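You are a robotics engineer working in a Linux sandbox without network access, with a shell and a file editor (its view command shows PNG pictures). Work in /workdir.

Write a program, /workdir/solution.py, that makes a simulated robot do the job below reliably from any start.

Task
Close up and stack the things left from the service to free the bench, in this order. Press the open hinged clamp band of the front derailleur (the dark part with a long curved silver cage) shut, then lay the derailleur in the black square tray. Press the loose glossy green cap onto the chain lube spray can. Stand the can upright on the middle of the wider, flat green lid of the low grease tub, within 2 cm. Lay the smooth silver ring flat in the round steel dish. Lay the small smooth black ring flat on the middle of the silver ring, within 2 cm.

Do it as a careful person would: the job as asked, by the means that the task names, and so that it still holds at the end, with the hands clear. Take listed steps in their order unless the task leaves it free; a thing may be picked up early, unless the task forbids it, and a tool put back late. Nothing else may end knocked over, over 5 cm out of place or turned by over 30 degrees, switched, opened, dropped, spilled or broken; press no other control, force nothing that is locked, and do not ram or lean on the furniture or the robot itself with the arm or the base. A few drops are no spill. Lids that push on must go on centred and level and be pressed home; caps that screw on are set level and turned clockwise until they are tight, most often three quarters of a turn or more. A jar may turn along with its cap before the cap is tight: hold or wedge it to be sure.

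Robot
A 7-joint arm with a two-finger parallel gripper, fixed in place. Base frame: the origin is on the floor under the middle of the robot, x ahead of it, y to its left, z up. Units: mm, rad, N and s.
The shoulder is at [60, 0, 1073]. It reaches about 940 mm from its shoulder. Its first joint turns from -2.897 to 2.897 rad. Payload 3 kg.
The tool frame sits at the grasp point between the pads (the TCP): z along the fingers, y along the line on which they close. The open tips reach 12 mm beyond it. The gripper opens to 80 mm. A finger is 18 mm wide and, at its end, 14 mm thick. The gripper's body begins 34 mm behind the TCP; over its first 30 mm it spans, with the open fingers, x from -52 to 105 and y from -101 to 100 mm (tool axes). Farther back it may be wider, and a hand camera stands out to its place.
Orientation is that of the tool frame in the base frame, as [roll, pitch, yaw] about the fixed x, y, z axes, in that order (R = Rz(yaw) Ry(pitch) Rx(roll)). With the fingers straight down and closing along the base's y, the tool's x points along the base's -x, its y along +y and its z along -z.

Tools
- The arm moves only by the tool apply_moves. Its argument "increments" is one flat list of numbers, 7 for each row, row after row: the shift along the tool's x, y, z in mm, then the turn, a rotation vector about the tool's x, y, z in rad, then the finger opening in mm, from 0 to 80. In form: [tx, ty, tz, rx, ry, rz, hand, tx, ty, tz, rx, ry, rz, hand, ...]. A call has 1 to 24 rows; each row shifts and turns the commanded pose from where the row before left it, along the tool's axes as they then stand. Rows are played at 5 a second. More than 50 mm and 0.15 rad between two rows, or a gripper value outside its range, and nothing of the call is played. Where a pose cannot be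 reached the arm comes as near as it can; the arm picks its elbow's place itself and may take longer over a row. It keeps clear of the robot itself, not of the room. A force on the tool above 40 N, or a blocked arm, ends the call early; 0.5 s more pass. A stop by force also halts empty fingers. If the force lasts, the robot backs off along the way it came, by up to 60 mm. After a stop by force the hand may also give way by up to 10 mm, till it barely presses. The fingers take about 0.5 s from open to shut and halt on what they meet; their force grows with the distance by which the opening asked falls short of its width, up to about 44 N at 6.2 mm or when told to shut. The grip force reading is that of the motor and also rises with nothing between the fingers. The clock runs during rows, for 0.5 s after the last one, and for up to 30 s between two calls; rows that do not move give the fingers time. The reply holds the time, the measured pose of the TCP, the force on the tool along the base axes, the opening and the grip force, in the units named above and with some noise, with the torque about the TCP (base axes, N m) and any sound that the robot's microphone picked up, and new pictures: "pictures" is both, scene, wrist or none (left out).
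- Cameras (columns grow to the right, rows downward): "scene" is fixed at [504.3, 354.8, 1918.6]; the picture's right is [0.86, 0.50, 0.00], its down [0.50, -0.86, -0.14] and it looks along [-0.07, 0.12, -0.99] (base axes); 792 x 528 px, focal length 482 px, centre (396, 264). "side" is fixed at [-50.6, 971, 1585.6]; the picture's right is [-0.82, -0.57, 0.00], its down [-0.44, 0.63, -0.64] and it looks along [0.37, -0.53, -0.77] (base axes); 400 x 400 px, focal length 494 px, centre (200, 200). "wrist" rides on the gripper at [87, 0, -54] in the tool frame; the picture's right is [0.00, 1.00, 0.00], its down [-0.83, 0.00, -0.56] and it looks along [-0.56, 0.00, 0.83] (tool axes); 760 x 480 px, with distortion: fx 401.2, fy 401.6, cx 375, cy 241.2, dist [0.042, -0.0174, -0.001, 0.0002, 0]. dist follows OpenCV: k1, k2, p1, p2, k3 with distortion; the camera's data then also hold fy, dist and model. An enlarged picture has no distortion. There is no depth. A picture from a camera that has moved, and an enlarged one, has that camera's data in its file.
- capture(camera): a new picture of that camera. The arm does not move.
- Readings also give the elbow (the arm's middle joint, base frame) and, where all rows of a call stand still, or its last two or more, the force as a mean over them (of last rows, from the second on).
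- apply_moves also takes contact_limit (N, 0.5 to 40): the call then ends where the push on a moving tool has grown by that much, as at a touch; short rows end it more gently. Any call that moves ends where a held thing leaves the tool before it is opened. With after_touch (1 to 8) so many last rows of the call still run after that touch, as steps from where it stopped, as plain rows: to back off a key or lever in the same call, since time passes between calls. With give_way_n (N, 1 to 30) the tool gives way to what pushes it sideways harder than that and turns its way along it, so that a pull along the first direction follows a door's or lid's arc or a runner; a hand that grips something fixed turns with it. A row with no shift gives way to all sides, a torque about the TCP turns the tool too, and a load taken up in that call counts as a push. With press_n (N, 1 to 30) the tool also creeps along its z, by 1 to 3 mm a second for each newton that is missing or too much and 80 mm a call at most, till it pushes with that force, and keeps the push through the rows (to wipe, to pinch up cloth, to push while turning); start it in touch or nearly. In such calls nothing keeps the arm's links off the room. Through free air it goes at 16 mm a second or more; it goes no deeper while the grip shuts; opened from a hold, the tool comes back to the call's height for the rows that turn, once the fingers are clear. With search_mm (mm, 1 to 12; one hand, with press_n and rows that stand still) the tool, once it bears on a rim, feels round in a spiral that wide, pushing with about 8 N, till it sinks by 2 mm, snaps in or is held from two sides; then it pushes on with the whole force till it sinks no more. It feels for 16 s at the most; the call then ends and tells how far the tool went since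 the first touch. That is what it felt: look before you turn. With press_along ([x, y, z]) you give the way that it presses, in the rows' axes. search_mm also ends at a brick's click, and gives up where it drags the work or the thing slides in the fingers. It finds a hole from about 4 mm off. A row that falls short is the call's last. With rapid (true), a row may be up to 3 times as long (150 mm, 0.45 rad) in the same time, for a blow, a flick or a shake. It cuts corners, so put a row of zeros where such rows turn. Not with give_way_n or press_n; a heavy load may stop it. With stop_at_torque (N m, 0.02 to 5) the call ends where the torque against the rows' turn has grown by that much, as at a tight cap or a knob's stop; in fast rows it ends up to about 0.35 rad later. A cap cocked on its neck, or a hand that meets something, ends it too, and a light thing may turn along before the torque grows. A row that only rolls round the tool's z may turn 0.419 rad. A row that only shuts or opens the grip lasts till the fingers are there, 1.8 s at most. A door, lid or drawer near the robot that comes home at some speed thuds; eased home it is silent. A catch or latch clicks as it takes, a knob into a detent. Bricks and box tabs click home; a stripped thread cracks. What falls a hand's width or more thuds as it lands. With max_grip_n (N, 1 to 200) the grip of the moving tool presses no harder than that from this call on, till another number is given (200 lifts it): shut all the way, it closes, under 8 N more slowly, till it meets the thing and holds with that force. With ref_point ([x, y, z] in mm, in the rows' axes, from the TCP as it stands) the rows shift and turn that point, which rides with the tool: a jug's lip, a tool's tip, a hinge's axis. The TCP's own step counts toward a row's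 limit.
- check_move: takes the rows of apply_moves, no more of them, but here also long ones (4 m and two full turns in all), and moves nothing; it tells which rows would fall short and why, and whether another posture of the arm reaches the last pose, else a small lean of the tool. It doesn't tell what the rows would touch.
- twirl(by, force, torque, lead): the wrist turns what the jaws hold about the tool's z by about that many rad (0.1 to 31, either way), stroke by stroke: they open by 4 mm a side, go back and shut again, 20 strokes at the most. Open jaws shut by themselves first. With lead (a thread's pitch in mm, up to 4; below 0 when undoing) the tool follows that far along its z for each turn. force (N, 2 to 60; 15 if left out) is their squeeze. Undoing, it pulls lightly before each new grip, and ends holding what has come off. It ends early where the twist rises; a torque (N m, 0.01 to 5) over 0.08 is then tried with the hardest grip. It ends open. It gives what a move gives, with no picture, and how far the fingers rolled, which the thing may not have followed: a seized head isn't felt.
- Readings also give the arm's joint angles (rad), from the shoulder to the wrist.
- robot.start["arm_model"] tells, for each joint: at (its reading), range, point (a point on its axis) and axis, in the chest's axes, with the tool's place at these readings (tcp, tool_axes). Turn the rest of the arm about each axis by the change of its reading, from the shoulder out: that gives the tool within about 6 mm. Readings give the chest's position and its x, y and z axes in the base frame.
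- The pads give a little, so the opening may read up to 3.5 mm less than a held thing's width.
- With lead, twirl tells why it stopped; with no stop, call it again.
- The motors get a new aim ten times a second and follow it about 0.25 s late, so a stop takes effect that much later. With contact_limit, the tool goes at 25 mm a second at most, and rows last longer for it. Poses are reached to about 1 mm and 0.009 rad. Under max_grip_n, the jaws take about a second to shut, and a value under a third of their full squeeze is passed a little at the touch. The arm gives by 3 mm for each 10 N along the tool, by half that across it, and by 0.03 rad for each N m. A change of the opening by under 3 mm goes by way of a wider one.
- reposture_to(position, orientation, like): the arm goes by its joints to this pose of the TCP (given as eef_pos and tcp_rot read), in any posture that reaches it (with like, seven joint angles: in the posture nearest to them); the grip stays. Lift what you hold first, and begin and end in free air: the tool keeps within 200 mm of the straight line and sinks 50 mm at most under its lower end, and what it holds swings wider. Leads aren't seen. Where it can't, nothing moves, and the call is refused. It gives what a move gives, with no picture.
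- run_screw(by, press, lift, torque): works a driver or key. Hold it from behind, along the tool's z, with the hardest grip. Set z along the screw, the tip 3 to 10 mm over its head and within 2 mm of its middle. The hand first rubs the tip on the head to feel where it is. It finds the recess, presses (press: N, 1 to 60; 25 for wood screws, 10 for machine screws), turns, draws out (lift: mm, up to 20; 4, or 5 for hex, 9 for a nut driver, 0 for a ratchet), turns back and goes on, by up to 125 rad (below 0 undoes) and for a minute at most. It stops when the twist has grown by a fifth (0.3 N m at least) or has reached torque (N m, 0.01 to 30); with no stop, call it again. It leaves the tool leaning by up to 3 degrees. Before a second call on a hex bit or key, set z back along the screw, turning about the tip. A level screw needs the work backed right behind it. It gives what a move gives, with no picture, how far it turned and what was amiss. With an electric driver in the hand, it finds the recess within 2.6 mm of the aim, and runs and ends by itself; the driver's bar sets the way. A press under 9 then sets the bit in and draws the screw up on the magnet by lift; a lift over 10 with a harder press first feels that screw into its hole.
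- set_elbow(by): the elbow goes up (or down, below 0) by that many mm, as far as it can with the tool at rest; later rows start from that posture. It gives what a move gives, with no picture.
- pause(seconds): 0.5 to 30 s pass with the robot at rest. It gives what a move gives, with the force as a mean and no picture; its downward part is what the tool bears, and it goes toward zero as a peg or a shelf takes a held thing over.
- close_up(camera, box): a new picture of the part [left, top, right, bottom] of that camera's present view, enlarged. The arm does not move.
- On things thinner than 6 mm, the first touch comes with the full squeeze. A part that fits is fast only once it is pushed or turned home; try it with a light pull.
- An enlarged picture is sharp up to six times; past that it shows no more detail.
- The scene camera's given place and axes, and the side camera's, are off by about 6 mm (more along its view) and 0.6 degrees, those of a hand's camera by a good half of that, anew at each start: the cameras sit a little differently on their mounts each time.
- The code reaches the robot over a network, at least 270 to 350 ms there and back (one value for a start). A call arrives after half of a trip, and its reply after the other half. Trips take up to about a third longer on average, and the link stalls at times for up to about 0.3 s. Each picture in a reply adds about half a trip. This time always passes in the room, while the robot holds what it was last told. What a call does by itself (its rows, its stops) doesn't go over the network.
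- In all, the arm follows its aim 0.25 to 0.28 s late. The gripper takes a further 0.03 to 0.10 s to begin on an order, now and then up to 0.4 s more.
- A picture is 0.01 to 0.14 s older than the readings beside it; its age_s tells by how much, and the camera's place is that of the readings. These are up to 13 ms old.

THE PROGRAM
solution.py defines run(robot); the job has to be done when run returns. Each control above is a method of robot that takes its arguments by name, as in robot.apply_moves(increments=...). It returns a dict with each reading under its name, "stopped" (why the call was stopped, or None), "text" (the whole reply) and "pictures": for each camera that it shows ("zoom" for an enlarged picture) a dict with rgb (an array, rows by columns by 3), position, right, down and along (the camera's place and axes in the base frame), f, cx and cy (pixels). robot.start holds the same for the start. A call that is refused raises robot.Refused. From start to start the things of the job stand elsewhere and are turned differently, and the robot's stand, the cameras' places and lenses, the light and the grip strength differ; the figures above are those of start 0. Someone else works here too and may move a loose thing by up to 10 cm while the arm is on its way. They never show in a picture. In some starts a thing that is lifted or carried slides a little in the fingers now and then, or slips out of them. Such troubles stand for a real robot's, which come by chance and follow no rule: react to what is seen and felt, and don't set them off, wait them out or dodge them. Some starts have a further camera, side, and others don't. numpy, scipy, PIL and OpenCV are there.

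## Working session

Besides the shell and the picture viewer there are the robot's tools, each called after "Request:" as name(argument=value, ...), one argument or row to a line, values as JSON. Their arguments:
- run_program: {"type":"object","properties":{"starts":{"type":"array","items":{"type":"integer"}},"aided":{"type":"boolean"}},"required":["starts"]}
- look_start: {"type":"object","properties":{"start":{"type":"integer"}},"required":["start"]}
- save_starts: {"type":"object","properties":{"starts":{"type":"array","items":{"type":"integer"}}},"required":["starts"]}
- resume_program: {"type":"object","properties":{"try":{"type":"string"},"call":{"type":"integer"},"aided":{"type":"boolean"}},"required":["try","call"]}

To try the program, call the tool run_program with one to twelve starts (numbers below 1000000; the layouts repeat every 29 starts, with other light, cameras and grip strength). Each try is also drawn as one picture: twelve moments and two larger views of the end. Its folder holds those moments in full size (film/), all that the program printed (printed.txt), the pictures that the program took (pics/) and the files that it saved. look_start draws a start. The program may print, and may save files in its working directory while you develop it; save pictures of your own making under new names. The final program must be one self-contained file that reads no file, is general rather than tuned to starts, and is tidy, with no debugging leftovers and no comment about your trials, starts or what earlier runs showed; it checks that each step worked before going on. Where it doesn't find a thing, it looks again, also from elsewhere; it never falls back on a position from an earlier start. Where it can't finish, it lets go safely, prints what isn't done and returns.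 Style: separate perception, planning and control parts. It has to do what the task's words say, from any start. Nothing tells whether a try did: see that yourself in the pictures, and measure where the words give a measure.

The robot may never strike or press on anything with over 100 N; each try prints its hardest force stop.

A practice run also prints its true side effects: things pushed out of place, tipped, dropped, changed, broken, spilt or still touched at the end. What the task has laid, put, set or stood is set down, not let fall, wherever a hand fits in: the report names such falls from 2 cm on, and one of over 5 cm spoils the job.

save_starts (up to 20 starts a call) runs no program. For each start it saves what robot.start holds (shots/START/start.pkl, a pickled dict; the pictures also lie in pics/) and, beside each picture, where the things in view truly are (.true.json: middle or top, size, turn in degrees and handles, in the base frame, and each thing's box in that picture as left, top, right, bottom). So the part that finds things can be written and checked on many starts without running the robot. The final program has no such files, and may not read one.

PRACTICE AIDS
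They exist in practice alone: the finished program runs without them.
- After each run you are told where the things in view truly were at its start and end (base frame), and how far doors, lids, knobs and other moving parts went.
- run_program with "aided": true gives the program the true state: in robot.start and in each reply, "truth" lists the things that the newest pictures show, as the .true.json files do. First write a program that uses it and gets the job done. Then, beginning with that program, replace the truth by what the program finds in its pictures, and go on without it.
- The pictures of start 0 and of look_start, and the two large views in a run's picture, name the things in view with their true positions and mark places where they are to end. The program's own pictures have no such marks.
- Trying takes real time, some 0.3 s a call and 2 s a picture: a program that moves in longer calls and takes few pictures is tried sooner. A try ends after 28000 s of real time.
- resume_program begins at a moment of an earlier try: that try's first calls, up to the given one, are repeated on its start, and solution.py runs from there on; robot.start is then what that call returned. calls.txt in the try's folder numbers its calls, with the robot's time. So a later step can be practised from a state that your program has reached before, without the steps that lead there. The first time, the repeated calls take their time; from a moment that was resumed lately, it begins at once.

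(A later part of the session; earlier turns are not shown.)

Request:
run_program(
  starts=[10,11,12,13,14,15,16,17,18,19],
  aided=true,
)

```text
start 10: the program ran to its end; ended at 551 s after 215 calls; force stops 0; side effects: none; picture: runs/059_start10/film.png
truly, at the start (base frame, mm): derailleur clamp band middle [537.0, 387.0, 799.0], turned to 100.0 degrees (shut 0.0, open 100.0); front derailleur middle [538.0, 431.0, 779.0], turned 37.0 degrees; gear tray top [714.0, 334.0, 763.0], turned -69.0 degrees; chain lube can middle [142.0, 856.0, 841.0], turned -41.0 degrees; grease tub lid middle [202.0, 781.0, 802.0], turned -45.0 degrees; headset cup middle [398.0, 631.0, 766.0], turned 130.0 degrees; parts dish top [269.0, 551.0, 774.0], turned -54.0 degrees; headset spacer middle [393.0, 464.0, 765.0], turned 50.0 degrees; lid middle [120.0, 672.0, 783.0], turned -45.0 degrees; steel parts dish middle [269.0, 551.0, 781.0], turned -54.0 degrees
truly, at the end (base frame, mm): derailleur clamp band middle [725.0, 311.0, 790.0], turned to -0.0 degrees (shut 0.0, open 100.0); front derailleur middle [724.0, 339.0, 782.0], turned 91.0 degrees; gear tray top [714.0, 334.0, 763.0], turned -69.0 degrees; chain lube can middle [204.0, 783.0, 890.0], turned -41.0 degrees; grease tub lid middle [202.0, 781.0, 802.0], turned -45.0 degrees; headset cup middle [270.0, 551.0, 780.0], turned 130.0 degrees; parts dish top [269.0, 551.0, 774.0], turned -54.0 degrees; headset spacer middle [268.0, 551.0, 791.0], turned 65.0 degrees; lid middle [204.0, 783.0, 962.0], turned 30.0 degrees; grease tub middle [202.0, 781.0, 782.0], turned -45.0 degrees; left pedal middle [424.0, 750.0, 772.0], turned -33.0 degrees; steel parts dish middle [269.0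, 551.0, 781.0], turned -54.0 degrees; tyre lever middle [308.0, 891.0, 764.0], turned 39.0 degrees; left pedal spindle middle [471.0, 719.0, 772.0], turned to -0.0 degrees (shut 0.0, open 360.0); tyre lever middle [286.0, 921.0, 764.0], turned 46.0 degrees; tyre lever middle [265.0, 951.0, 764.0], turned 53.0 degrees
truly, parts that move: derailleur clamp band turns from 0 (shut) to 100 (open) degrees: 100 at the start, -0 to 100 on the way, -0 at the end; derailleur cable arm turns from 0 (shut) to 25 (open) degrees: -0 at the start, -0 to -0 on the way, -0 at the end; left pedal spindle turns from 0 (shut) to 360 (open) degrees: -0 at the start, -0 to -0 on the way, -0 at the end; derailleur cage slides from 0 (shut) to 12 (open) mm: -0 at the start, -0 to -0 on the way, -0 at the end; bell lever turns from 0 (shut) to 20 (open) degrees: -0 at the start, -0 to -0 on the way, -0 at the end; kickstand foot slides from 0 (shut) to 40 (open) mm: 0 at the start, 0 to 0 on the way, 0 at the end; kickstand lock collar turns from 0 (shut) to 180 (open) degrees: -0 at the start, -0 to -0 on the way, -0 at the end; lamp key slides from 0 (shut) to 2 (open) mm: -0 at the start, -0 to -0 on the way, -0 at the end
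All steps are done.

start 11: the program ran to its end; ended at 559 s after 223 calls; force stops 0; side effects: none; picture: runs/059_start11/film.png
truly, at the start (base frame, mm): derailleur clamp band middle [639.0, -108.0, 798.0], turned to 100.0 degrees (shut 0.0, open 100.0); front derailleur middle [627.0, -65.0, 778.0], turned 53.0 degrees; gear tray top [767.0, -252.0, 763.0], turned -4.0 degrees; chain lube can middle [470.0, 676.0, 841.0], turned 86.0 degrees; grease tub lid middle [645.0, 410.0, 802.0], turned -90.0 degrees; headset cup middle [663.0, 168.0, 766.0], turned 158.0 degrees; parts dish top [519.0, 213.0, 774.0], turned 23.0 degrees; headset spacer middle [494.0, -33.0, 765.0], turned 73.0 degrees; lid middle [510.0, 390.0, 783.0], turned -90.0 degrees; steel parts dish middle [519.0, 213.0, 781.0], turned 23.0 degrees
truly, at the end (base frame, mm): derailleur clamp band middle [788.0, -218.0, 790.0], turned to 0.3 degrees (shut 0.0, open 100.0); front derailleur middle [769.0, -237.0, 782.0], turned -135.0 degrees; gear tray top [767.0, -252.0, 763.0], turned -4.0 degrees; chain lube can middle [648.0, 410.0, 890.0], turned 56.0 degrees; grease tub lid middle [645.0, 410.0, 802.0], turned -90.0 degrees; headset cup middle [518.0, 213.0, 780.0], turned 173.0 degrees; parts dish top [519.0, 213.0, 774.0], turned 23.0 degrees; headset spacer middle [518.0, 213.0, 791.0], turned 102.0 degrees; lid middle [648.0, 410.0, 962.0], turned 45.0 degrees; grease tub middle [645.0, 410.0, 782.0], turned -90.0 degrees; tyre lever middle [798.0, 412.0, 764.0], turned -6.0 degrees; tyre lever middle [804.0, 449.0, 764.0], turned 1.0 degrees; bell lever middle [776.0, 568.0, 777.0], turned to -0.0 degrees (shut 0.0, open 20.0); tyre lever middle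 [810.0, 485.0, 764.0], turned 8.0 degrees; bicycle bell middle [824.0, 585.0, 782.0], turned -70.0 degrees; steel parts dish middle [519.0, 213.0, 781.0], turned 23.0 degrees
truly, parts that move: derailleur clamp band turns from 0 (shut) to 100 (open) degrees: 100 at the start, -0 to 100 on the way, 0.3 at the end; derailleur cable arm turns from 0 (shut) to 25 (open) degrees: -0 at the start, -0 to -0 on the way, -0 at the end; derailleur cage slides from 0 (shut) to 12 (open) mm: -0 at the start, -0 to -0 on the way, -0 at the end; left pedal spindle turns from 0 (shut) to 360 (open) degrees: -0 at the start, -0 to -0 on the way, -0 at the end; kickstand foot slides from 0 (shut) to 40 (open) mm: 0 at the start, 0 to 0 on the way, 0 at the end; bell lever turns from 0 (shut) to 20 (open) degrees: -0 at the start, -0 to -0 on the way, -0 at the end; lamp key slides from 0 (shut) to 2 (open) mm: -0 at the start, -0 to -0 on the way, -0 at the end; kickstand lock collar turns from 0 (shut) to 180 (open) degrees: -0 at the start, -0 to -0 on the way, -0 at the end
All steps are done.

start 12: the program ran to its end; ended at 525 s after 212 calls; force stops 0; side effects: none; picture: runs/059_start12/film.png
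truly, at the start (base frame, mm): derailleur clamp band middle [598.0, 232.0, 798.0], turned to 100.0 degrees (shut 0.0, open 100.0); front derailleur middle [642.0, 234.0, 778.0], turned -50.0 degrees; gear tray top [834.0, 81.0, 763.0], turned -47.0 degrees; chain lube can middle [182.0, 687.0, 841.0], turned 140.0 degrees; grease tub lid middle [343.0, 499.0, 802.0], turned -45.0 degrees; headset cup middle [576.0, 281.0, 766.0], turned -36.0 degrees; parts dish top [406.0, 307.0, 774.0], turned 40.0 degrees; headset spacer middle [538.0, 173.0, 765.0], turned 50.0 degrees; derailleur cage middle [653.0, 198.0, 802.0], slid to -0.0 (shut 0.0, open 12.0); steel parts dish middle [406.0, 307.0, 781.0], turned 40.0 degrees; jockey wheel middle [757.0, 66.0, 767.0], turned 53.0 degrees; derailleur cable arm middle [726.0, 262.0, 798.0], turned to -0.0 degrees (shut 0.0, open 25.0); jockey wheel middle [809.0, 19.0, 767.0], turned 73.0 degrees
truly, at the end (base frame, mm): derailleur clamp band middle [817.0, 88.0, 790.0], turned to 0.0 degrees (shut 0.0, open 100.0); front derailleur middle [843.0, 94.0, 782.0], turned 13.0 degrees; gear tray top [834.0, 81.0, 763.0], turned -47.0 degrees; chain lube can middle [342.0, 500.0, 890.0], turned 124.0 degrees; grease tub lid middle [343.0, 499.0, 802.0], turned -45.0 degrees; headset cup middle [406.0, 307.0, 780.0], turned -21.0 degrees; parts dish top [406.0, 307.0, 774.0], turned 40.0 degrees; headset spacer middle [406.0, 308.0, 791.0], turned 64.0 degrees; lid middle [342.0, 500.0, 962.0], turned -46.0 degrees; grease tub middle [343.0, 499.0, 782.0], turned -45.0 degrees; steel parts dish middle [406.0, 307.0, 781.0], turned 40.0 degrees; tyre lever middle [450.0, 608.0, 764.0], turned 39.0 degrees; tyre lever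 middle [428.0, 638.0, 764.0], turned 46.0 degrees; tyre lever middle [406.0, 668.0, 764.0], turned 53.0 degrees; bell lever middle [324.0, 703.0, 777.0], turned to -0.0 degrees (shut 0.0, open 20.0); left pedal middle [566.0, 467.0, 772.0], turned -33.0 degrees
truly, parts that move: derailleur clamp band turns from 0 (shut) to 100 (open) degrees: 100 at the start, -0 to 100 on the way, 0 at the end; derailleur cage slides from 0 (shut) to 12 (open) mm: -0 at the start, -0 to -0 on the way, -0 at the end; derailleur cable arm turns from 0 (shut) to 25 (open) degrees: -0 at the start, -0 to -0 on the way, -0 at the end; left pedal spindle turns from 0 (shut) to 360 (open) degrees: -0 at the start, -0 to -0 on the way, -0 at the end; bell lever turns from 0 (shut) to 20 (open) degrees: -0 at the start, -0 to -0 on the way, -0 at the end; right pedal spindle turns from 0 (shut) to 360 (open) degrees: -0 at the start, -0 to -0 on the way, -0 at the end; lamp key slides from 0 (shut) to 2 (open) mm: -0 at the start, -0 to -0 on the way, -0 at the end; kickstand foot slides from 0 (shut) to 40 (open) mm: 0 at the start, 0 to 0 on the way, 0 at the end
All steps are done.

start 13: the program ran to its end; ended at 553 s after 214 calls; force stops 0; side effects: none; picture: runs/059_start13/film.png
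truly, at the start (base frame, mm): derailleur clamp band middle [514.0, 440.0, 798.0], turned to 100.0 degrees (shut 0.0, open 100.0); front derailleur middle [558.0, 445.0, 778.0], turned -45.0 degrees; gear tray top [753.0, 405.0, 763.0], turned -43.0 degrees; chain lube can middle [92.0, 771.0, 841.0], turned 29.0 degrees; grease tub lid middle [237.0, 817.0, 802.0], turned -45.0 degrees; headset cup middle [523.0, 559.0, 766.0], turned 39.0 degrees; parts dish top [362.0, 657.0, 774.0], turned -19.0 degrees; headset spacer middle [474.0, 477.0, 765.0], turned 13.0 degrees; lid middle [155.0, 707.0, 783.0], turned -45.0 degrees
truly, at the end (base frame, mm): derailleur clamp band middle [736.0, 413.0, 790.0], turned to -0.0 degrees (shut 0.0, open 100.0); front derailleur middle [762.0, 421.0, 782.0], turned 18.0 degrees; gear tray top [753.0, 406.0, 763.0], turned -43.0 degrees; chain lube can middle [239.0, 817.0, 890.0], turned 73.0 degrees; grease tub lid middle [237.0, 817.0, 802.0], turned -45.0 degrees; headset cup middle [362.0, 660.0, 780.0], turned 54.0 degrees; parts dish top [362.0, 657.0, 774.0], turned -19.0 degrees; headset spacer middle [361.0, 661.0, 791.0], turned 29.0 degrees; lid middle [239.0, 817.0, 962.0], turned -61.0 degrees; grease tub middle [237.0, 817.0, 782.0], turned -45.0 degrees; steel parts dish middle [362.0, 657.0, 781.0], turned -19.0 degrees; tyre lever middle [343.0, 926.0, 764.0], turned 39.0 degrees; tyre lever middle [321.0, 956.0, 764.0], turned 46.0 degrees; left pedal middle [459.0, 785.0, 772.0], turned -33.0 degrees; bell lever middle [218.0, 1021.0, 777.0], turned to -0.0 degrees (shut 0.0, open 20.0); tyre lever middle [300.0, 987.0, 764.0], turned 53.0 degrees
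truly, parts that move: derailleur clamp band turns from 0 (shut) to 100 (open) degrees: 100 at the start, -0 to 100 on the way, -0 at the end; derailleur cage slides from 0 (shut) to 12 (open) mm: -0 at the start, -0 to -0 on the way, -0 at the end; derailleur cable arm turns from 0 (shut) to 25 (open) degrees: -0 at the start, -0 to -0 on the way, -0 at the end; left pedal spindle turns from 0 (shut) to 360 (open) degrees: -0 at the start, -0 to -0 on the way, -0 at the end; bell lever turns from 0 (shut) to 20 (open) degrees: -0 at the start, -0 to -0 on the way, -0 at the end; kickstand foot slides from 0 (shut) to 40 (open) mm: 0 at the start, 0 to 0 on the way, 0 at the end; kickstand lock collar turns from 0 (shut) to 180 (open) degrees: -0 at the start, -0 to -0 on the way, -0 at the end; right pedal spindle turns from 0 (shut) to 360 (open) degrees: -0 at the start, -0 to -0 on the way, -0 at the end
All steps are done.

start 14: the program ran to its end; ended at 521 s after 217 calls; force stops 0; side effects: none; picture: runs/059_start14/film.png
truly, at the start (base frame, mm): derailleur clamp band middle [722.0, -79.0, 798.0], turned to 100.0 degrees (shut 0.0, open 100.0); front derailleur middle [683.0, -57.0, 778.0], turned 98.0 degrees; gear tray top [753.0, -237.0, 763.0], turned 89.0 degrees; chain lube can middle [527.0, 605.0, 841.0], turned -121.0 degrees; grease tub lid middle [695.0, 460.0, 802.0], turned -90.0 degrees; headset cup middle [533.0, -44.0, 766.0], turned -131.0 degrees; parts dish top [634.0, 269.0, 774.0], turned 107.0 degrees; headset spacer middle [592.0, 114.0, 765.0], turned 63.0 degrees; steel parts dish middle [634.0, 269.0, 781.0], turned 107.0 degrees; lid middle [560.0, 440.0, 783.0], turned -90.0 degrees; derailleur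 cable arm middle [598.0, -37.0, 798.0], turned to -0.0 degrees (shut 0.0, open 25.0); grease tub middle [695.0, 460.0, 782.0], turned -90.0 degrees; derailleur cage middle [693.0, -22.0, 802.0], slid to -0.0 (shut 0.0, open 12.0)
truly, at the end (base frame, mm): derailleur clamp band middle [743.0, -240.0, 790.0], turned to -0.0 degrees (shut 0.0, open 100.0); front derailleur middle [718.0, -230.0, 782.0], turned 158.0 degrees; gear tray top [753.0, -237.0, 763.0], turned 89.0 degrees; chain lube can middle [697.0, 462.0, 890.0], turned -91.0 degrees; grease tub lid middle [695.0, 460.0, 802.0], turned -90.0 degrees; headset cup middle [634.0, 270.0, 780.0], turned -101.0 degrees; parts dish top [634.0, 269.0, 774.0], turned 107.0 degrees; headset spacer middle [634.0, 271.0, 791.0], turned 77.0 degrees; lid middle [697.0, 462.0, 962.0], turned -44.0 degrees; grease tub middle [695.0, 460.0, 782.0], turned -90.0 degrees; tyre lever middle [848.0, 462.0, 764.0], turned -6.0 degrees; steel parts dish middle [634.0, 269.0, 781.0], turned 107.0 degrees; tyre lever middle [854.0, 499.0, 764.0], turned 1.0 degrees; tyre lever middle [860.0, 535.0, 764.0], turned 8.0 degrees; bell lever middle [826.0, 618.0, 777.0], turned to -0.0 degrees (shut 0.0, open 20.0); left pedal middle [830.0, 280.0, 772.0], turned -78.0 degrees
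truly, parts that move: derailleur clamp band turns from 0 (shut) to 100 (open) degrees: 100 at the start, -0 to 100 on the way, -0 at the end; derailleur cable arm turns from 0 (shut) to 25 (open) degrees: -0 at the start, -0 to -0 on the way, -0 at the end; derailleur cage slides from 0 (shut) to 12 (open) mm: -0 at the start, -0 to -0 on the way, -0 at the end; left pedal spindle turns from 0 (shut) to 360 (open) degrees: -0 at the start, -0 to -0 on the way, -0 at the end; bell lever turns from 0 (shut) to 20 (open) degrees: -0 at the start, -0 to -0 on the way, -0 at the end; kickstand foot slides from 0 (shut) to 40 (open) mm: 0 at the start, 0 to 0 on the way, 0 at the end; kickstand lock collar turns from 0 (shut) to 180 (open) degrees: -0 at the start, -0 to -0 on the way, -0 at the end; right pedal spindle turns from 0 (shut) to 360 (open) degrees: -0 at the start, -0 to -0 on the way, -0 at the end
All steps are done.

start 15: the program ran to its end; ended at 561 s after 221 calls; force stops 0; side effects: none; picture: runs/059_start15/film.png
truly, at the start (base frame, mm): derailleur clamp band middle [556.0, -48.0, 798.0], turned to 100.0 degrees (shut 0.0, open 100.0); front derailleur middle [569.0, -90.0, 778.0], turned -125.0 degrees; gear tray top [655.0, -253.0, 763.0], turned -91.0 degrees; chain lube can middle [561.0, 649.0, 841.0], turned 159.0 degrees; grease tub lid middle [645.0, 410.0, 802.0], turned -90.0 degrees; headset cup middle [545.0, 10.0, 766.0], turned 169.0 degrees; parts dish top [539.0, 245.0, 774.0], turned -22.0 degrees; headset spacer middle [576.0, 89.0, 765.0], turned 155.0 degrees; lid middle [510.0, 390.0, 783.0], turned -90.0 degrees; steel parts dish middle [539.0, 245.0, 781.0], turned -22.0 degrees
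truly, at the end (base frame, mm): derailleur clamp band middle [679.0, -262.0, 790.0], turned to -0.0 degrees (shut 0.0, open 100.0); front derailleur middle [656.0, -247.0, 782.0], turned 148.0 degrees; gear tray top [655.0, -253.0, 763.0], turned -91.0 degrees; chain lube can middle [646.0, 410.0, 890.0], turned 144.0 degrees; grease tub lid middle [645.0, 410.0, 802.0], turned -90.0 degrees; headset cup middle [539.0, 245.0, 780.0], turned -161.0 degrees; parts dish top [539.0, 245.0, 774.0], turned -22.0 degrees; headset spacer middle [538.0, 244.0, 791.0], turned 169.0 degrees; lid middle [646.0, 410.0, 962.0], turned -30.0 degrees; grease tub middle [645.0, 410.0, 782.0], turned -90.0 degrees; tyre lever middle [798.0, 412.0, 764.0], turned -6.0 degrees; tyre lever middle [804.0, 448.0, 764.0], turned 1.0 degrees; tyre lever middle [810.0, 485.0, 764.0], turned 8.0 degrees; bell lever middle [776.0, 567.0, 777.0], turned to -0.0 degrees (shut 0.0, open 20.0); bicycle bell middle [824.0, 585.0, 782.0], turned -70.0 degrees; left pedal middle [780.0, 230.0, 772.0], turned -78.0 degrees
truly, parts that move: derailleur clamp band turns from 0 (shut) to 100 (open) degrees: 100 at the start, -0 to 100 on the way, -0 at the end; left pedal spindle turns from 0 (shut) to 360 (open) degrees: -0 at the start, -0 to -0 on the way, -0 at the end; derailleur cage slides from 0 (shut) to 12 (open) mm: -0 at the start, -0 to -0 on the way, -0 at the end; right pedal spindle turns from 0 (shut) to 360 (open) degrees: -0 at the start, -0 to -0 on the way, -0 at the end; derailleur cable arm turns from 0 (shut) to 25 (open) degrees: -0 at the start, -0 to -0 on the way, -0 at the end; bell lever turns from 0 (shut) to 20 (open) degrees: -0 at the start, -0 to -0 on the way, -0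 at the end; kickstand foot slides from 0 (shut) to 40 (open) mm: 0 at the start, 0 to 0 on the way, 0 at the end; kickstand lock collar turns from 0 (shut) to 180 (open) degrees: -0 at the start, -0 to -0 on the way, -0 at the end
All steps are done.

start 16: the program ran to its end; ended at 616 s after 258 calls; force stops 0; side effects: none; picture: runs/059_start16/film.png
truly, at the start (base frame, mm): derailleur clamp band middle [504.0, 368.0, 798.0], turned to 100.0 degrees (shut 0.0, open 100.0); front derailleur middle [544.0, 350.0, 778.0], turned -77.0 degrees; gear tray top [764.0, 284.0, 763.0], turned -145.0 degrees; chain lube can middle [86.0, 793.0, 841.0], turned -174.0 degrees; grease tub lid middle [202.0, 711.0, 802.0], turned -45.0 degrees; headset cup middle [483.0, 460.0, 766.0], turned 128.0 degrees; parts dish top [275.0, 544.0, 774.0], turned 105.0 degrees; headset spacer middle [420.0, 489.0, 765.0], turned -31.0 degrees; derailleur cage middle [538.0, 314.0, 802.0], slid to -0.0 (shut 0.0, open 12.0); derailleur cable arm middle [631.0, 338.0, 798.0], turned to -0.0 degrees (shut 0.0, open 25.0)
truly, at the end (base frame, mm): derailleur clamp band middle [745.0, 271.0, 790.0], turned to -0.0 degrees (shut 0.0, open 100.0); front derailleur middle [771.0, 278.0, 782.0], turned 15.0 degrees; gear tray top [764.0, 284.0, 763.0], turned -145.0 degrees; chain lube can middle [204.0, 712.0, 890.0], turned 172.0 degrees; grease tub lid middle [202.0, 711.0, 802.0], turned -45.0 degrees; headset cup middle [275.0, 545.0, 780.0], turned 144.0 degrees; parts dish top [275.0, 544.0, 774.0], turned 105.0 degrees; headset spacer middle [275.0, 545.0, 791.0], turned -14.0 degrees; lid middle [204.0, 712.0, 962.0], turned -29.0 degrees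; grease tub middle [202.0, 711.0, 782.0], turned -45.0 degrees; steel parts dish middle [275.0, 544.0, 781.0], turned 105.0 degrees; tyre lever middle [308.0, 820.0, 764.0], turned 39.0 degrees; tyre lever middle [286.0, 850.0, 764.0], turned 46.0 degrees; tyre lever middle [265.0, 880.0, 764.0], turned 53.0 degrees; left pedal middle [424.0, 679.0, 772.0], turned -33.0 degrees; bell lever middle [183.0, 915.0, 777.0], turned to -0.0 degrees (shut 0.0, open 20.0)
truly, parts that move: derailleur clamp band turns from 0 (shut) to 100 (open) degrees: 100 at the start, -0 to 100 on the way, -0 at the end; derailleur cage slides from 0 (shut) to 12 (open) mm: -0 at the start, -0 to -0 on the way, -0 at the end; derailleur cable arm turns from 0 (shut) to 25 (open) degrees: -0 at the start, -0 to -0 on the way, -0 at the end; left pedal spindle turns from 0 (shut) to 360 (open) degrees: -0 at the start, -0 to -0 on the way, -0 at the end; right pedal spindle turns from 0 (shut) to 360 (open) degrees: -0 at the start, -0 to -0 on the way, -0 at the end; bell lever turns from 0 (shut) to 20 (open) degrees: -0 at the start, -0 to -0 on the way, -0 at the end; kickstand foot slides from 0 (shut) to 40 (open) mm: 0 at the start, 0 to 0 on the way, 0 at the end; kickstand lock collar turns from 0 (shut) to 180 (open) degrees: -0 at the start, -0 to -0 on the way, -0 at the end
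lay the black ring on the silver ring: it does not hold
All steps are done.

start 17: the program ran to its end; ended at 574 s after 221 calls; force stops 0; side effects: none; picture: runs/059_start17/film.png
truly, at the start (base frame, mm): derailleur clamp band middle [645.0, -97.0, 798.0], turned to 100.0 degrees (shut 0.0, open 100.0); front derailleur middle [619.0, -61.0, 778.0], turned 75.0 degrees; gear tray top [758.0, -247.0, 763.0], turned -171.0 degrees; chain lube can middle [507.0, 692.0, 841.0], turned 7.0 degrees; grease tub lid middle [645.0, 410.0, 802.0], turned -90.0 degrees; headset cup middle [466.0, 20.0, 766.0], turned -166.0 degrees; parts dish top [550.0, 260.0, 774.0], turned -95.0 degrees; headset spacer middle [467.0, 94.0, 765.0], turned -174.0 degrees; derailleur cable arm middle [548.0, -10.0, 798.0], turned to -0.0 degrees (shut 0.0, open 25.0); derailleur cage middle [642.0, -32.0, 802.0], slid to -0.0 (shut 0.0, open 12.0); steel parts dish middle [550.0, 260.0, 781.0], turned -95.0 degrees
truly, at the end (base frame, mm): derailleur clamp band middle [748.0, -284.0, 790.0], turned to 0.1 degrees (shut 0.0, open 100.0); front derailleur middle [762.0, -261.0, 782.0], turned 59.0 degrees; gear tray top [758.0, -247.0, 763.0], turned -171.0 degrees; chain lube can middle [647.0, 412.0, 890.0], turned -23.0 degrees; grease tub lid middle [645.0, 410.0, 802.0], turned -90.0 degrees; headset cup middle [551.0, 260.0, 780.0], turned -136.0 degrees; parts dish top [550.0, 260.0, 774.0], turned -95.0 degrees; headset spacer middle [552.0, 260.0, 791.0], turned -145.0 degrees; lid middle [647.0, 412.0, 962.0], turned -31.0 degrees; grease tub middle [645.0, 410.0, 782.0], turned -90.0 degrees; tyre lever middle [798.0, 412.0, 764.0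], turned -6.0 degrees; steel parts dish middle [550.0, 260.0, 781.0], turned -95.0 degrees; tyre lever middle [804.0, 449.0, 764.0], turned 1.0 degrees; left pedal middle [780.0, 230.0, 772.0], turned -78.0 degrees; tyre lever middle [810.0, 485.0, 764.0], turned 8.0 degrees; bell lever middle [776.0, 568.0, 777.0], turned to -0.0 degrees (shut 0.0, open 20.0)
truly, parts that move: derailleur clamp band turns from 0 (shut) to 100 (open) degrees: 100 at the start, -0 to 100 on the way, 0.1 at the end; derailleur cable arm turns from 0 (shut) to 25 (open) degrees: -0 at the start, -0 to -0 on the way, -0 at the end; derailleur cage slides from 0 (shut) to 12 (open) mm: -0 at the start, -0 to -0 on the way, -0 at the end; kickstand foot slides from 0 (shut) to 40 (open) mm: 0 at the start, 0 to 0 on the way, 0 at the end; bell lever turns from 0 (shut) to 20 (open) degrees: -0 at the start, -0 to -0 on the way, -0 at the end; lamp key slides from 0 (shut) to 2 (open) mm: -0 at the start, -0 to -0 on the way, -0 at the end; left pedal spindle turns from 0 (shut) to 360 (open) degrees: -0 at the start, -0 to -0 on the way, -0 at the end; kickstand lock collar turns from 0 (shut) to 180 (open) degrees: -0 at the start, -0 to -0 on the way, -0 at the end
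All steps are done.

start 18: the program ran to its end; ended at 544 s after 205 calls; force stops 0; side effects: none; picture: runs/059_start18/film.png
truly, at the start (base frame, mm): derailleur clamp band middle [622.0, -94.0, 798.0], turned to 100.0 degrees (shut 0.0, open 100.0); front derailleur middle [661.0, -72.0, 778.0], turned -23.0 degrees; gear tray top [708.0, -276.0, 763.0], turned -6.0 degrees; chain lube can middle [470.0, 571.0, 841.0], turned -88.0 degrees; grease tub lid middle [645.0, 410.0, 802.0], turned -90.0 degrees; headset cup middle [476.0, 66.0, 766.0], turned 44.0 degrees; parts dish top [605.0, 240.0, 774.0], turned -90.0 degrees; headset spacer middle [483.0, 270.0, 765.0], turned 31.0 degrees; derailleur cage middle [686.0, -99.0, 802.0], slid to -0.0 (shut 0.0, open 12.0); derailleur cable arm middle [722.0, -9.0, 798.0], turned to -0.0 degrees (shut 0.0, open 25.0)
truly, at the end (base frame, mm): derailleur clamp band middle [714.0, -254.0, 790.0], turned to 0.0 degrees (shut 0.0, open 100.0); front derailleur middle [697.0, -275.0, 782.0], turned -127.0 degrees; gear tray top [708.0, -276.0, 763.0], turned -6.0 degrees; chain lube can middle [646.0, 409.0, 890.0], turned -103.0 degrees; grease tub lid middle [645.0, 410.0, 802.0], turned -90.0 degrees; headset cup middle [604.0, 241.0, 780.0], turned 44.0 degrees; parts dish top [605.0, 240.0, 774.0], turned -90.0 degrees; headset spacer middle [605.0, 240.0, 791.0], turned 35.0 degrees; lid middle [646.0, 409.0, 962.0], turned -90.0 degrees; grease tub middle [645.0, 410.0, 782.0], turned -90.0 degrees; steel parts dish middle [605.0, 240.0, 781.0], turned -90.0 degrees; tyre lever middle [798.0, 412.0, 764.0], turned -6.0 degrees; tyre lever middle [804.0, 448.0, 764.0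], turned 1.0 degrees; bell lever middle [776.0, 567.0, 777.0], turned to -0.0 degrees (shut 0.0, open 20.0); tyre lever middle [810.0, 485.0, 764.0], turned 8.0 degrees; bicycle bell middle [824.0, 585.0, 782.0], turned -70.0 degrees
truly, parts that move: derailleur clamp band turns from 0 (shut) to 100 (open) degrees: 100 at the start, -0 to 100 on the way, 0 at the end; derailleur cage slides from 0 (shut) to 12 (open) mm: -0 at the start, -0 to -0 on the way, -0 at the end; derailleur cable arm turns from 0 (shut) to 25 (open) degrees: -0 at the start, -0 to -0 on the way, -0 at the end; left pedal spindle turns from 0 (shut) to 360 (open) degrees: -0 at the start, -0 to -0 on the way, -0 at the end; bell lever turns from 0 (shut) to 20 (open) degrees: -0 at the start, -0 to -0 on the way, -0 at the end; kickstand foot slides from 0 (shut) to 40 (open) mm: 0 at the start, 0 to 0 on the way, 0 at the end; kickstand lock collar turns from 0 (shut) to 180 (open) degrees: -0 at the start, -0 to -0 on the way, -0 at the end
All steps are done.

start 19: the program ran to its end; ended at 524 s after 214 calls; force stops 0; side effects: none; picture: runs/059_start19/film.png
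truly, at the start (base frame, mm): derailleur clamp band middle [362.0, -510.0, 798.0], turned to 100.0 degrees (shut 0.0, open 100.0); front derailleur middle [394.0, -540.0, 778.0], turned -94.0 degrees; gear tray top [281.0, -726.0, 763.0], turned 54.0 degrees; chain lube can middle [808.0, 127.0, 841.0], turned 178.0 degrees; grease tub lid middle [711.0, -201.0, 802.0], turned -135.0 degrees; headset cup middle [416.0, -402.0, 766.0], turned -96.0 degrees; parts dish top [456.0, -261.0, 774.0], turned 144.0 degrees; headset spacer middle [320.0, -353.0, 765.0], turned -173.0 degrees; lid middle [601.0, -120.0, 783.0], turned -135.0 degrees; steel parts dish middle [456.0, -261.0, 781.0], turned 144.0 degrees; grease tub middle [711.0, -201.0, 782.0], turned -135.0 degrees
truly, at the end (base frame, mm): derailleur clamp band middle [267.0, -708.0, 790.0], turned to -0.0 degrees (shut 0.0, open 100.0); front derailleur middle [277.0, -733.0, 782.0], turned -66.0 degrees; gear tray top [281.0, -726.0, 763.0], turned 54.0 degrees; chain lube can middle [710.0, -201.0, 890.0], turned 147.0 degrees; grease tub lid middle [711.0, -201.0, 802.0], turned -135.0 degrees; headset cup middle [456.0, -261.0, 780.0], turned -81.0 degrees; parts dish top [456.0, -261.0, 774.0], turned 144.0 degrees; headset spacer middle [456.0, -260.0, 791.0], turned -158.0 degrees; lid middle [710.0, -201.0, 962.0], turned -135.0 degrees; grease tub middle [711.0, -201.0, 782.0], turned -135.0 degrees; tyre lever middle [820.0, -308.0, 764.0], turned -51.0 degrees; tyre lever middle [850.0, -286.0, 764.0], turned -44.0 degrees; left pedal middle [679.0, -424.0, 772.0], turned -123.0 degrees; steel parts dish middle [456.0, -261.0, 781.0], turned 144.0 degrees; tyre lever middle [880.0, -264.0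, 764.0], turned -37.0 degrees; bell lever middle [915.0, -183.0, 777.0], turned to -0.0 degrees (shut 0.0, open 20.0)
truly, parts that move: derailleur clamp band turns from 0 (shut) to 100 (open) degrees: 100 at the start, -0 to 100 on the way, -0 at the end; bell lever turns from 0 (shut) to 20 (open) degrees: -0 at the start, -0 to -0 on the way, -0 at the end; left pedal spindle turns from 0 (shut) to 360 (open) degrees: -0 at the start, -0 to -0 on the way, -0 at the end; lamp key slides from 0 (shut) to 2 (open) mm: -0 at the start, -0 to -0 on the way, -0 at the end; derailleur cage slides from 0 (shut) to 12 (open) mm: -0 at the start, -0 to -0 on the way, -0 at the end; derailleur cable arm turns from 0 (shut) to 25 (open) degrees: -0 at the start, -0 to -0 on the way, -0 at the end; kickstand foot slides from 0 (shut) to 40 (open) mm: 0 at the start, 0 to 0 on the way, 0 at the end; kickstand lock collar turns from 0 (shut) to 180 (open) degrees: -0 at the start, -0 to -0 on the way, -0 at the end
All steps are done.
```

```bash
cd /workdir && grep -n -B32 -A40 "does not hold" runs/059_start16/log.txt | cut -c1-230
```

```text
272-  679    seen black ring [426.4 552.3 761.4] yaw 0 tilt 0 match 0.88 share 1.00 err [0.4 0.3]
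273-  680 #199 apply 10 7.0 t486 [426.5 553.4 788.2] F [0.1 -0.2 0.3] op 49.5 q [0.8 0.8 0.2 1.7 -0.2 0.7 -2.6]  
274-  681 #200 apply  1 7.0 t487 [425.3 552.0 786.6] F [0.6 -0.5 0.5] op 49.5 q [0.8 0.8 0.2 1.7 -0.2 0.7 -2.6]  
275-  681 #201 apply  1 7.0 t488 [426.2 552.7 789.2] F [-0.2 -0.1 -0.1] op 49.5 q [0.8 0.8 0.2 1.7 -0.2 0.7 -2.6]  
276-  682 #202 apply  5 6.0 t490 [427.1 552.0 776.0] F [0.4 0.1 0.2] op 49.5 q [0.8 0.8 0.1 1.7 -0.2 0.6 -2.6]  
277-  683 #203 apply  3  t493 [427.1 552.0 776.0] F [-0.3 -0.5 0.6] op 34.6 q [0.8 0.8 0.2 1.7 -0.2 0.6 -2.6]  
278-  684 #204 apply  3  t494 [427.1 552.0 776.1] F [-0.7 0.4 0.2] op 33.9 q [0.8 0.8 0.2 1.7 -0.2 0.6 -2.6]  
279-  685 #205 apply  6  t496 [427.0 551.1 790.6] F [-0.2 -0.5 0.4] op 33.9 q [0.8 0.7 0.2 1.7 -0.2 0.7 -2.6]  | HELD true-tool [-1 0 11] true-belief [-1 -1 -1] tilt 0/0
280-  686    plan 1.01 the silver ring [586.17 1.19 801.09 -0.01 -0.00 -2.73]
281-  687 #206 apply  5  t498 [428.1 552.4 856.4] F [-0.9 -0.2 0.2] op 33.9 q [0.8 0.6 0.2 1.8 -0.1 0.8 -2.6]  | HELD true-tool [-1 -0 11] true-belief [-1 -0 -2] tilt 0/0
282-  689 #207 apply 10  t501 [275.0 546.6 855.7] F [0.5 0.2 0.3] op 33.9 q [0.9 0.4 0.3 2.1 -0.2 0.6 -2.6]  | HELD true-tool [-1 -0 12] true-belief [-1 -0 -2] tilt 0/0
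283-  689 #208 apply  1  t502 [275.9 544.9 855.8] F [0.9 0.6 -0.2] op 33.9 q [0.9 0.4 0.3 2.1 -0.2 0.6 -2.6]  | HELD true-tool [-1 -0 11] true-belief [-1 -0 -1] tilt 0/0
284-  691 #209 capture wrist eef [275.9 544.9 855.8]
285-  692    held black ring shift [0.0 -0.0 0.0] turn 0.000 match 0.91 -> 0.91
286-  694    seen silver ring [275.3 545.3 774.6] yaw 0 tilt 0 match 0.89 share 1.00 err [0.3 0.3]
287-  695 #210 apply  1  t505 [275.8 545.1 856.0] F [-0.2 -0.1 -0.4] op 33.9 q [0.9 0.4 0.3 2.1 -0.2 0.6 -2.6]  | HELD true-tool [-1 0 11] true-belief [-0 -1 -1] tilt 0/0
288-  696 #211 apply  8 7.0 t507 [275.3 544.3 824.3] F [0.4 0.3 1.1] op 33.9 q [0.9 0.5 0.2 2.1 -0.2 0.6 -2.6]  | HELD true-tool [-1 1 11] true-belief [-0 -1 -1] tilt 0/0
289-  697 #212 apply  1 7.0 t508 [276.5 546.4 823.7] F [-0.9 1.1 0.3] op 33.9 q [0.9 0.5 0.2 2.1 -0.2 0.6 -2.6]  | HELD true-tool [-1 -1 12] true-belief [-1 0 -2] tilt 0/0
290-  698 #213 apply  1 7.0 t509 [275.2 545.4 823.6] F [0.0 0.5 0.2] op 33.9 q [0.9 0.5 0.2 2.1 -0.2 0.6 -2.6]  | HELD true-tool [-2 0 12] true-belief [-1 -1 -2] tilt 0/0
291-  700 #214 apply 24 4.0 t514 [274.3 546.0 802.2] F [-0.1 -0.1 0.7] op 33.9 q [1.0 0.6 0.2 2.1 -0.3 0.5 -2.5] touch | HELD true-tool [-2 -0 11] true-belief [-1 -1 -1] tilt 0/0
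292-  701 #215 apply  3  t515 [274.3 546.0 802.1] F [0.2 -0.4 0.6] op 49.9 q [1.0 0.6 0.2 2.1 -0.3 0.5 -2.5]  
293-  701       truth headset spacer [269.0, 550.0, 791.0] -14.0 tilt 0 was [273.0, 545.0, 791.0]
294-  701 #216 apply  6  t517 [274.3 544.6 830.5] F [0.0 0.3 -0.3] op 49.9 q [0.9 0.5 0.3 2.1 -0.2 0.6 -2.6]  
295-  702 #217 apply  3  t519 [273.7 548.0 901.8] F [0.5 -0.1 -0.6] op 49.9 q [0.9 0.4 0.3 2.1 -0.2 0.7 -2.6]  
296-  703 #218 capture wrist eef [273.7 548.0 901.8]
297-  709    NOT seen black ring
298-  711 #219 apply  5  t524 [275.4 545.4 1024.0] F [0.3 -0.3 1.1] op 49.9 q [0.8 0.2 0.4 2.0 -0.1 1.0 -2.7]  
299-  711 #220 repos  0  t525 [275.5 545.6 1024.1] F [-0.2 -0.8 -0.5] op 49.9 q [1.2 0.2 -0.0 2.0 -0.0 1.0 -2.7]  
300-  712 #221 apply  3  t527 [336.6 579.7 1025.5] F [-0.3 -0.4 -0.1] op 49.9 q [1.2 0.3 -0.1 1.8 0.0 1.1 -2.5]  
301-  712 #222 apply  1  t528 [335.4 581.8 1026.8] F [0.5 -0.6 0.4] op 49.9 q [1.2 0.3 -0.1 1.7 0.0 1.1 -2.5]  
302-  713 #223 capture wrist eef [335.4 581.8 1026.8]
303-  714    seen black ring [269.2 550.3 786.4] yaw 0 tilt 0 match 0.89 share 1.00 err [0.2 0.3]
304:  714 PRINT lay the black ring on the silver ring: it does not hold
305-  715 #224 pause  0  t532 [335.4 581.7 1026.8] F [0.3 -0.2 -0.1] op 49.9 q [1.2 0.3 -0.1 1.7 0.0 1.1 -2.5]  
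306-  716 #225 capture wrist eef [335.4 581.7 1026.8]
307-  719    seen silver ring [275.6 545.8 774.6] yaw 0 tilt 0 match 0.78 share 1.00 err [0.6 0.8]
308-  721    seen silver ring [275.6 545.8 774.6] yaw 0 tilt 0 match 0.78 share 1.00 err [0.6 0.8]
309-  722    seen black ring [269.1 550.2 786.4] yaw 0 tilt 0 match 0.89 share 1.00 err [0.1 0.2]
310-  723    grip black ring 4 ('[0.0 0.0 14.4]', 'rel 0.00', 'w 35')
311-  724    plan 5.77 the black ring [588.49 1.21 800.78 0.00 0.00 -2.20]
312-  725 #226 apply  3  t539 [268.9 549.6 1026.0] F [-0.9 -1.0 0.4] op 49.9 q [1.2 0.2 -0.0 2.0 0.0 1.0 -2.2]  
313-  726 #227 apply  1  t540 [269.3 551.1 1012.4] F [0.5 0.3 -0.6] op 49.9 q [1.2 0.2 -0.0 2.0 0.0 1.0 -2.2]  
314-  727 #228 apply 24 7.0 t546 [269.2 550.5 903.8] F [-0.2 0.3 -0.5] op 49.9 q [1.3 0.3 -0.1 2.1 0.0 0.7 -2.2]  
315-  728 #229 apply 11 7.0 t549 [268.5 550.3 855.1] F [0.2 -0.6 -0.6] op 49.9 q [1.3 0.4 -0.0 2.1 0.0 0.6 -2.2]  
316-  729 #230 capture wrist eef [268.5 550.3 855.1]
317-  731    seen black ring [269.2 549.8 786.4] yaw 0 tilt 0 match 0.80 share 1.00 err [0.2 -0.2]
318-  732 #231 apply 10 7.0 t554 [269.2 549.4 812.3] F [0.2 -0.5 -0.9] op 49.9 q [1.3 0.5 -0.1 2.1 0.1 0.5 -2.2]  
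319-  733 #232 apply  4 6.0 t555 [270.0 549.3 800.6] F [-0.1 0.3 -0.5] op 49.9 q [1.3 0.6 -0.1 2.1 0.1 0.5 -2.2]  
320-  734 #233 apply  3  t558 [270.0 549.3 800.8] F [-0.2 -0.3 0.3] op 34.7 q [1.3 0.6 -0.1 2.1 0.1 0.5 -2.2]  
321-  735 #234 apply  3  t560 [270.0 549.3 800.8] F [-0.1 -0.2 -0.2] op 34.4 q [1.3 0.6 -0.1 2.1 0.1 0.5 -2.2]  
322-  736 #235 apply  6  t562 [270.6 550.9 814.7] F [0.3 -0.6 0.2] op 34.4 q [1.3 0.5 -0.1 2.1 0.1 0.6 -2.2]  | HELD true-tool [-1 -0 10] true-belief [0 0 -0] tilt 0/0
323-  736    plan 1.03 the silver ring [587.14 1.19 800.80 0.00 0.01 -2.21]
324-  737 #236 apply  3  t564 [275.2 545.0 856.3] F [0.3 -0.6 -0.6] op 34.4 q [1.3 0.4 -0.1 2.1 0.0 0.6 -2.2]  | HELD true-tool [-0 -0 9] true-belief [0 0 0] tilt 0/0
325-  738 #237 capture wrist eef [275.2 545.0 856.3]
326-  738    held black ring shift [-0.5 -0.1 -0.5] turn 0.000 match 0.83 -> 0.91
327-  739    seen silver ring [275.2 544.9 774.6] yaw 0 tilt 0 match 0.89 share 1.00 err [0.2 -0.1]
328-  740 #238 apply  1  t566 [276.3 544.3 857.3] F [0.0 -0.1 0.0] op 34.4 q [1.2 0.4 -0.1 2.1 0.0 0.6 -2.2]  | HELD true-tool [-1 -0 9] true-belief [-0 -0 -0] tilt 0/0
329-  740 #239 apply  1 7.0 t567 [276.0 546.1 855.0] F [-0.6 -0.2 0.6] op 34.4 q [1.2 0.4 -0.1 2.1 0.0 0.6 -2.2]  | HELD true-tool [-1 -0 10] true-belief [0 0 -1] tilt 0/0
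330-  741 #240 apply  8 7.0 t569 [276.7 544.7 822.8] F [0.3 -0.1 -0.9] op 34.4 q [1.3 0.5 -0.1 2.1 0.1 0.6 -2.3]  | HELD true-tool [-0 -1 10] true-belief [0 1 -1] tilt 0/0
331-  743 #241 apply 24 4.0 t574 [276.2 544.9 800.8] F [0.0 0.0 0.3] op 34.4 q [1.2 0.6 -0.1 2.1 0.1 0.5 -2.3] touch | HELD true-tool [-1 -0 10] true-belief [-0 0 -1] tilt 0/0
332-  744 #242 apply  3  t575 [276.2 544.9 800.8] F [-0.1 -0.1 -0.5] op 50.0 q [1.2 0.6 -0.1 2.1 0.1 0.5 -2.3]  
333-  745 #243 apply  6  t577 [276.2 544.5 829.9] F [-0.1 0.1 0.6] op 50.0 q [1.2 0.5 -0.1 2.1 0.1 0.6 -2.2]  
334-  745 #244 apply  3  t579 [274.8 544.9 898.1] F [-1.3 0.1 -1.1] op 50.0 q [1.2 0.3 -0.0 2.1 0.0 0.7 -2.2]  
335-  746 #245 capture wrist eef [274.8 544.9 898.1]
336-  748    seen black ring [275.5 544.8 786.4] yaw 0 tilt 0 match 0.87 share 1.00 err [0.5 -0.2]
337-  749 #246 apply  5  t583 [275.6 542.9 1028.3] F [-0.4 0.0 -0.1] op 50.0 q [1.2 0.2 -0.0 2.0 0.0 1.0 -2.2]  
338-  751 #247 apply 24  t588 [592.4 356.3 1027.2] F [0.0 0.6 0.4] op 50.0 q [1.0 0.4 -0.5 1.8 0.2 1.1 -0.6]  
339-  752 #248 apply 12  t592 [672.7 247.7 1026.9] F [0.3 0.7 -0.1] op 50.0 q [0.9 0.5 -0.7 1.7 0.3 1.1 -0.1]  
340-  752 #249 set_e  0  t593 [672.8 247.5 1026.7] F [-0.4 -0.8 0.1] op 50.0 q [0.7 0.4 -0.4 1.7 0.2 1.1 0.0]  out of reach, approached as far as the arm can: row 1 
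341-  753 #250 repos  0  t595 [673.4 247.6 1026.4] F [0.5 -0.5 0.6] op 50.0 q [0.4 0.4 0.0 1.7 0.0 1.1 0.1]  
342-  753 #251 apply  1  t596 [673.0 245.9 1027.0] F [-0.7 0.5 0.1] op 50.0 q [0.4 0.4 0.0 1.7 0.0 1.1 0.1]  
343-  754 #252 capture wrist eef [673.0 245.9 1027.0]
344-  756    seen derailleur [769.4 277.6 764.9] yaw 15 tilt 0 match 0.88 share 1.00 err [-1.6 -0.4]
```

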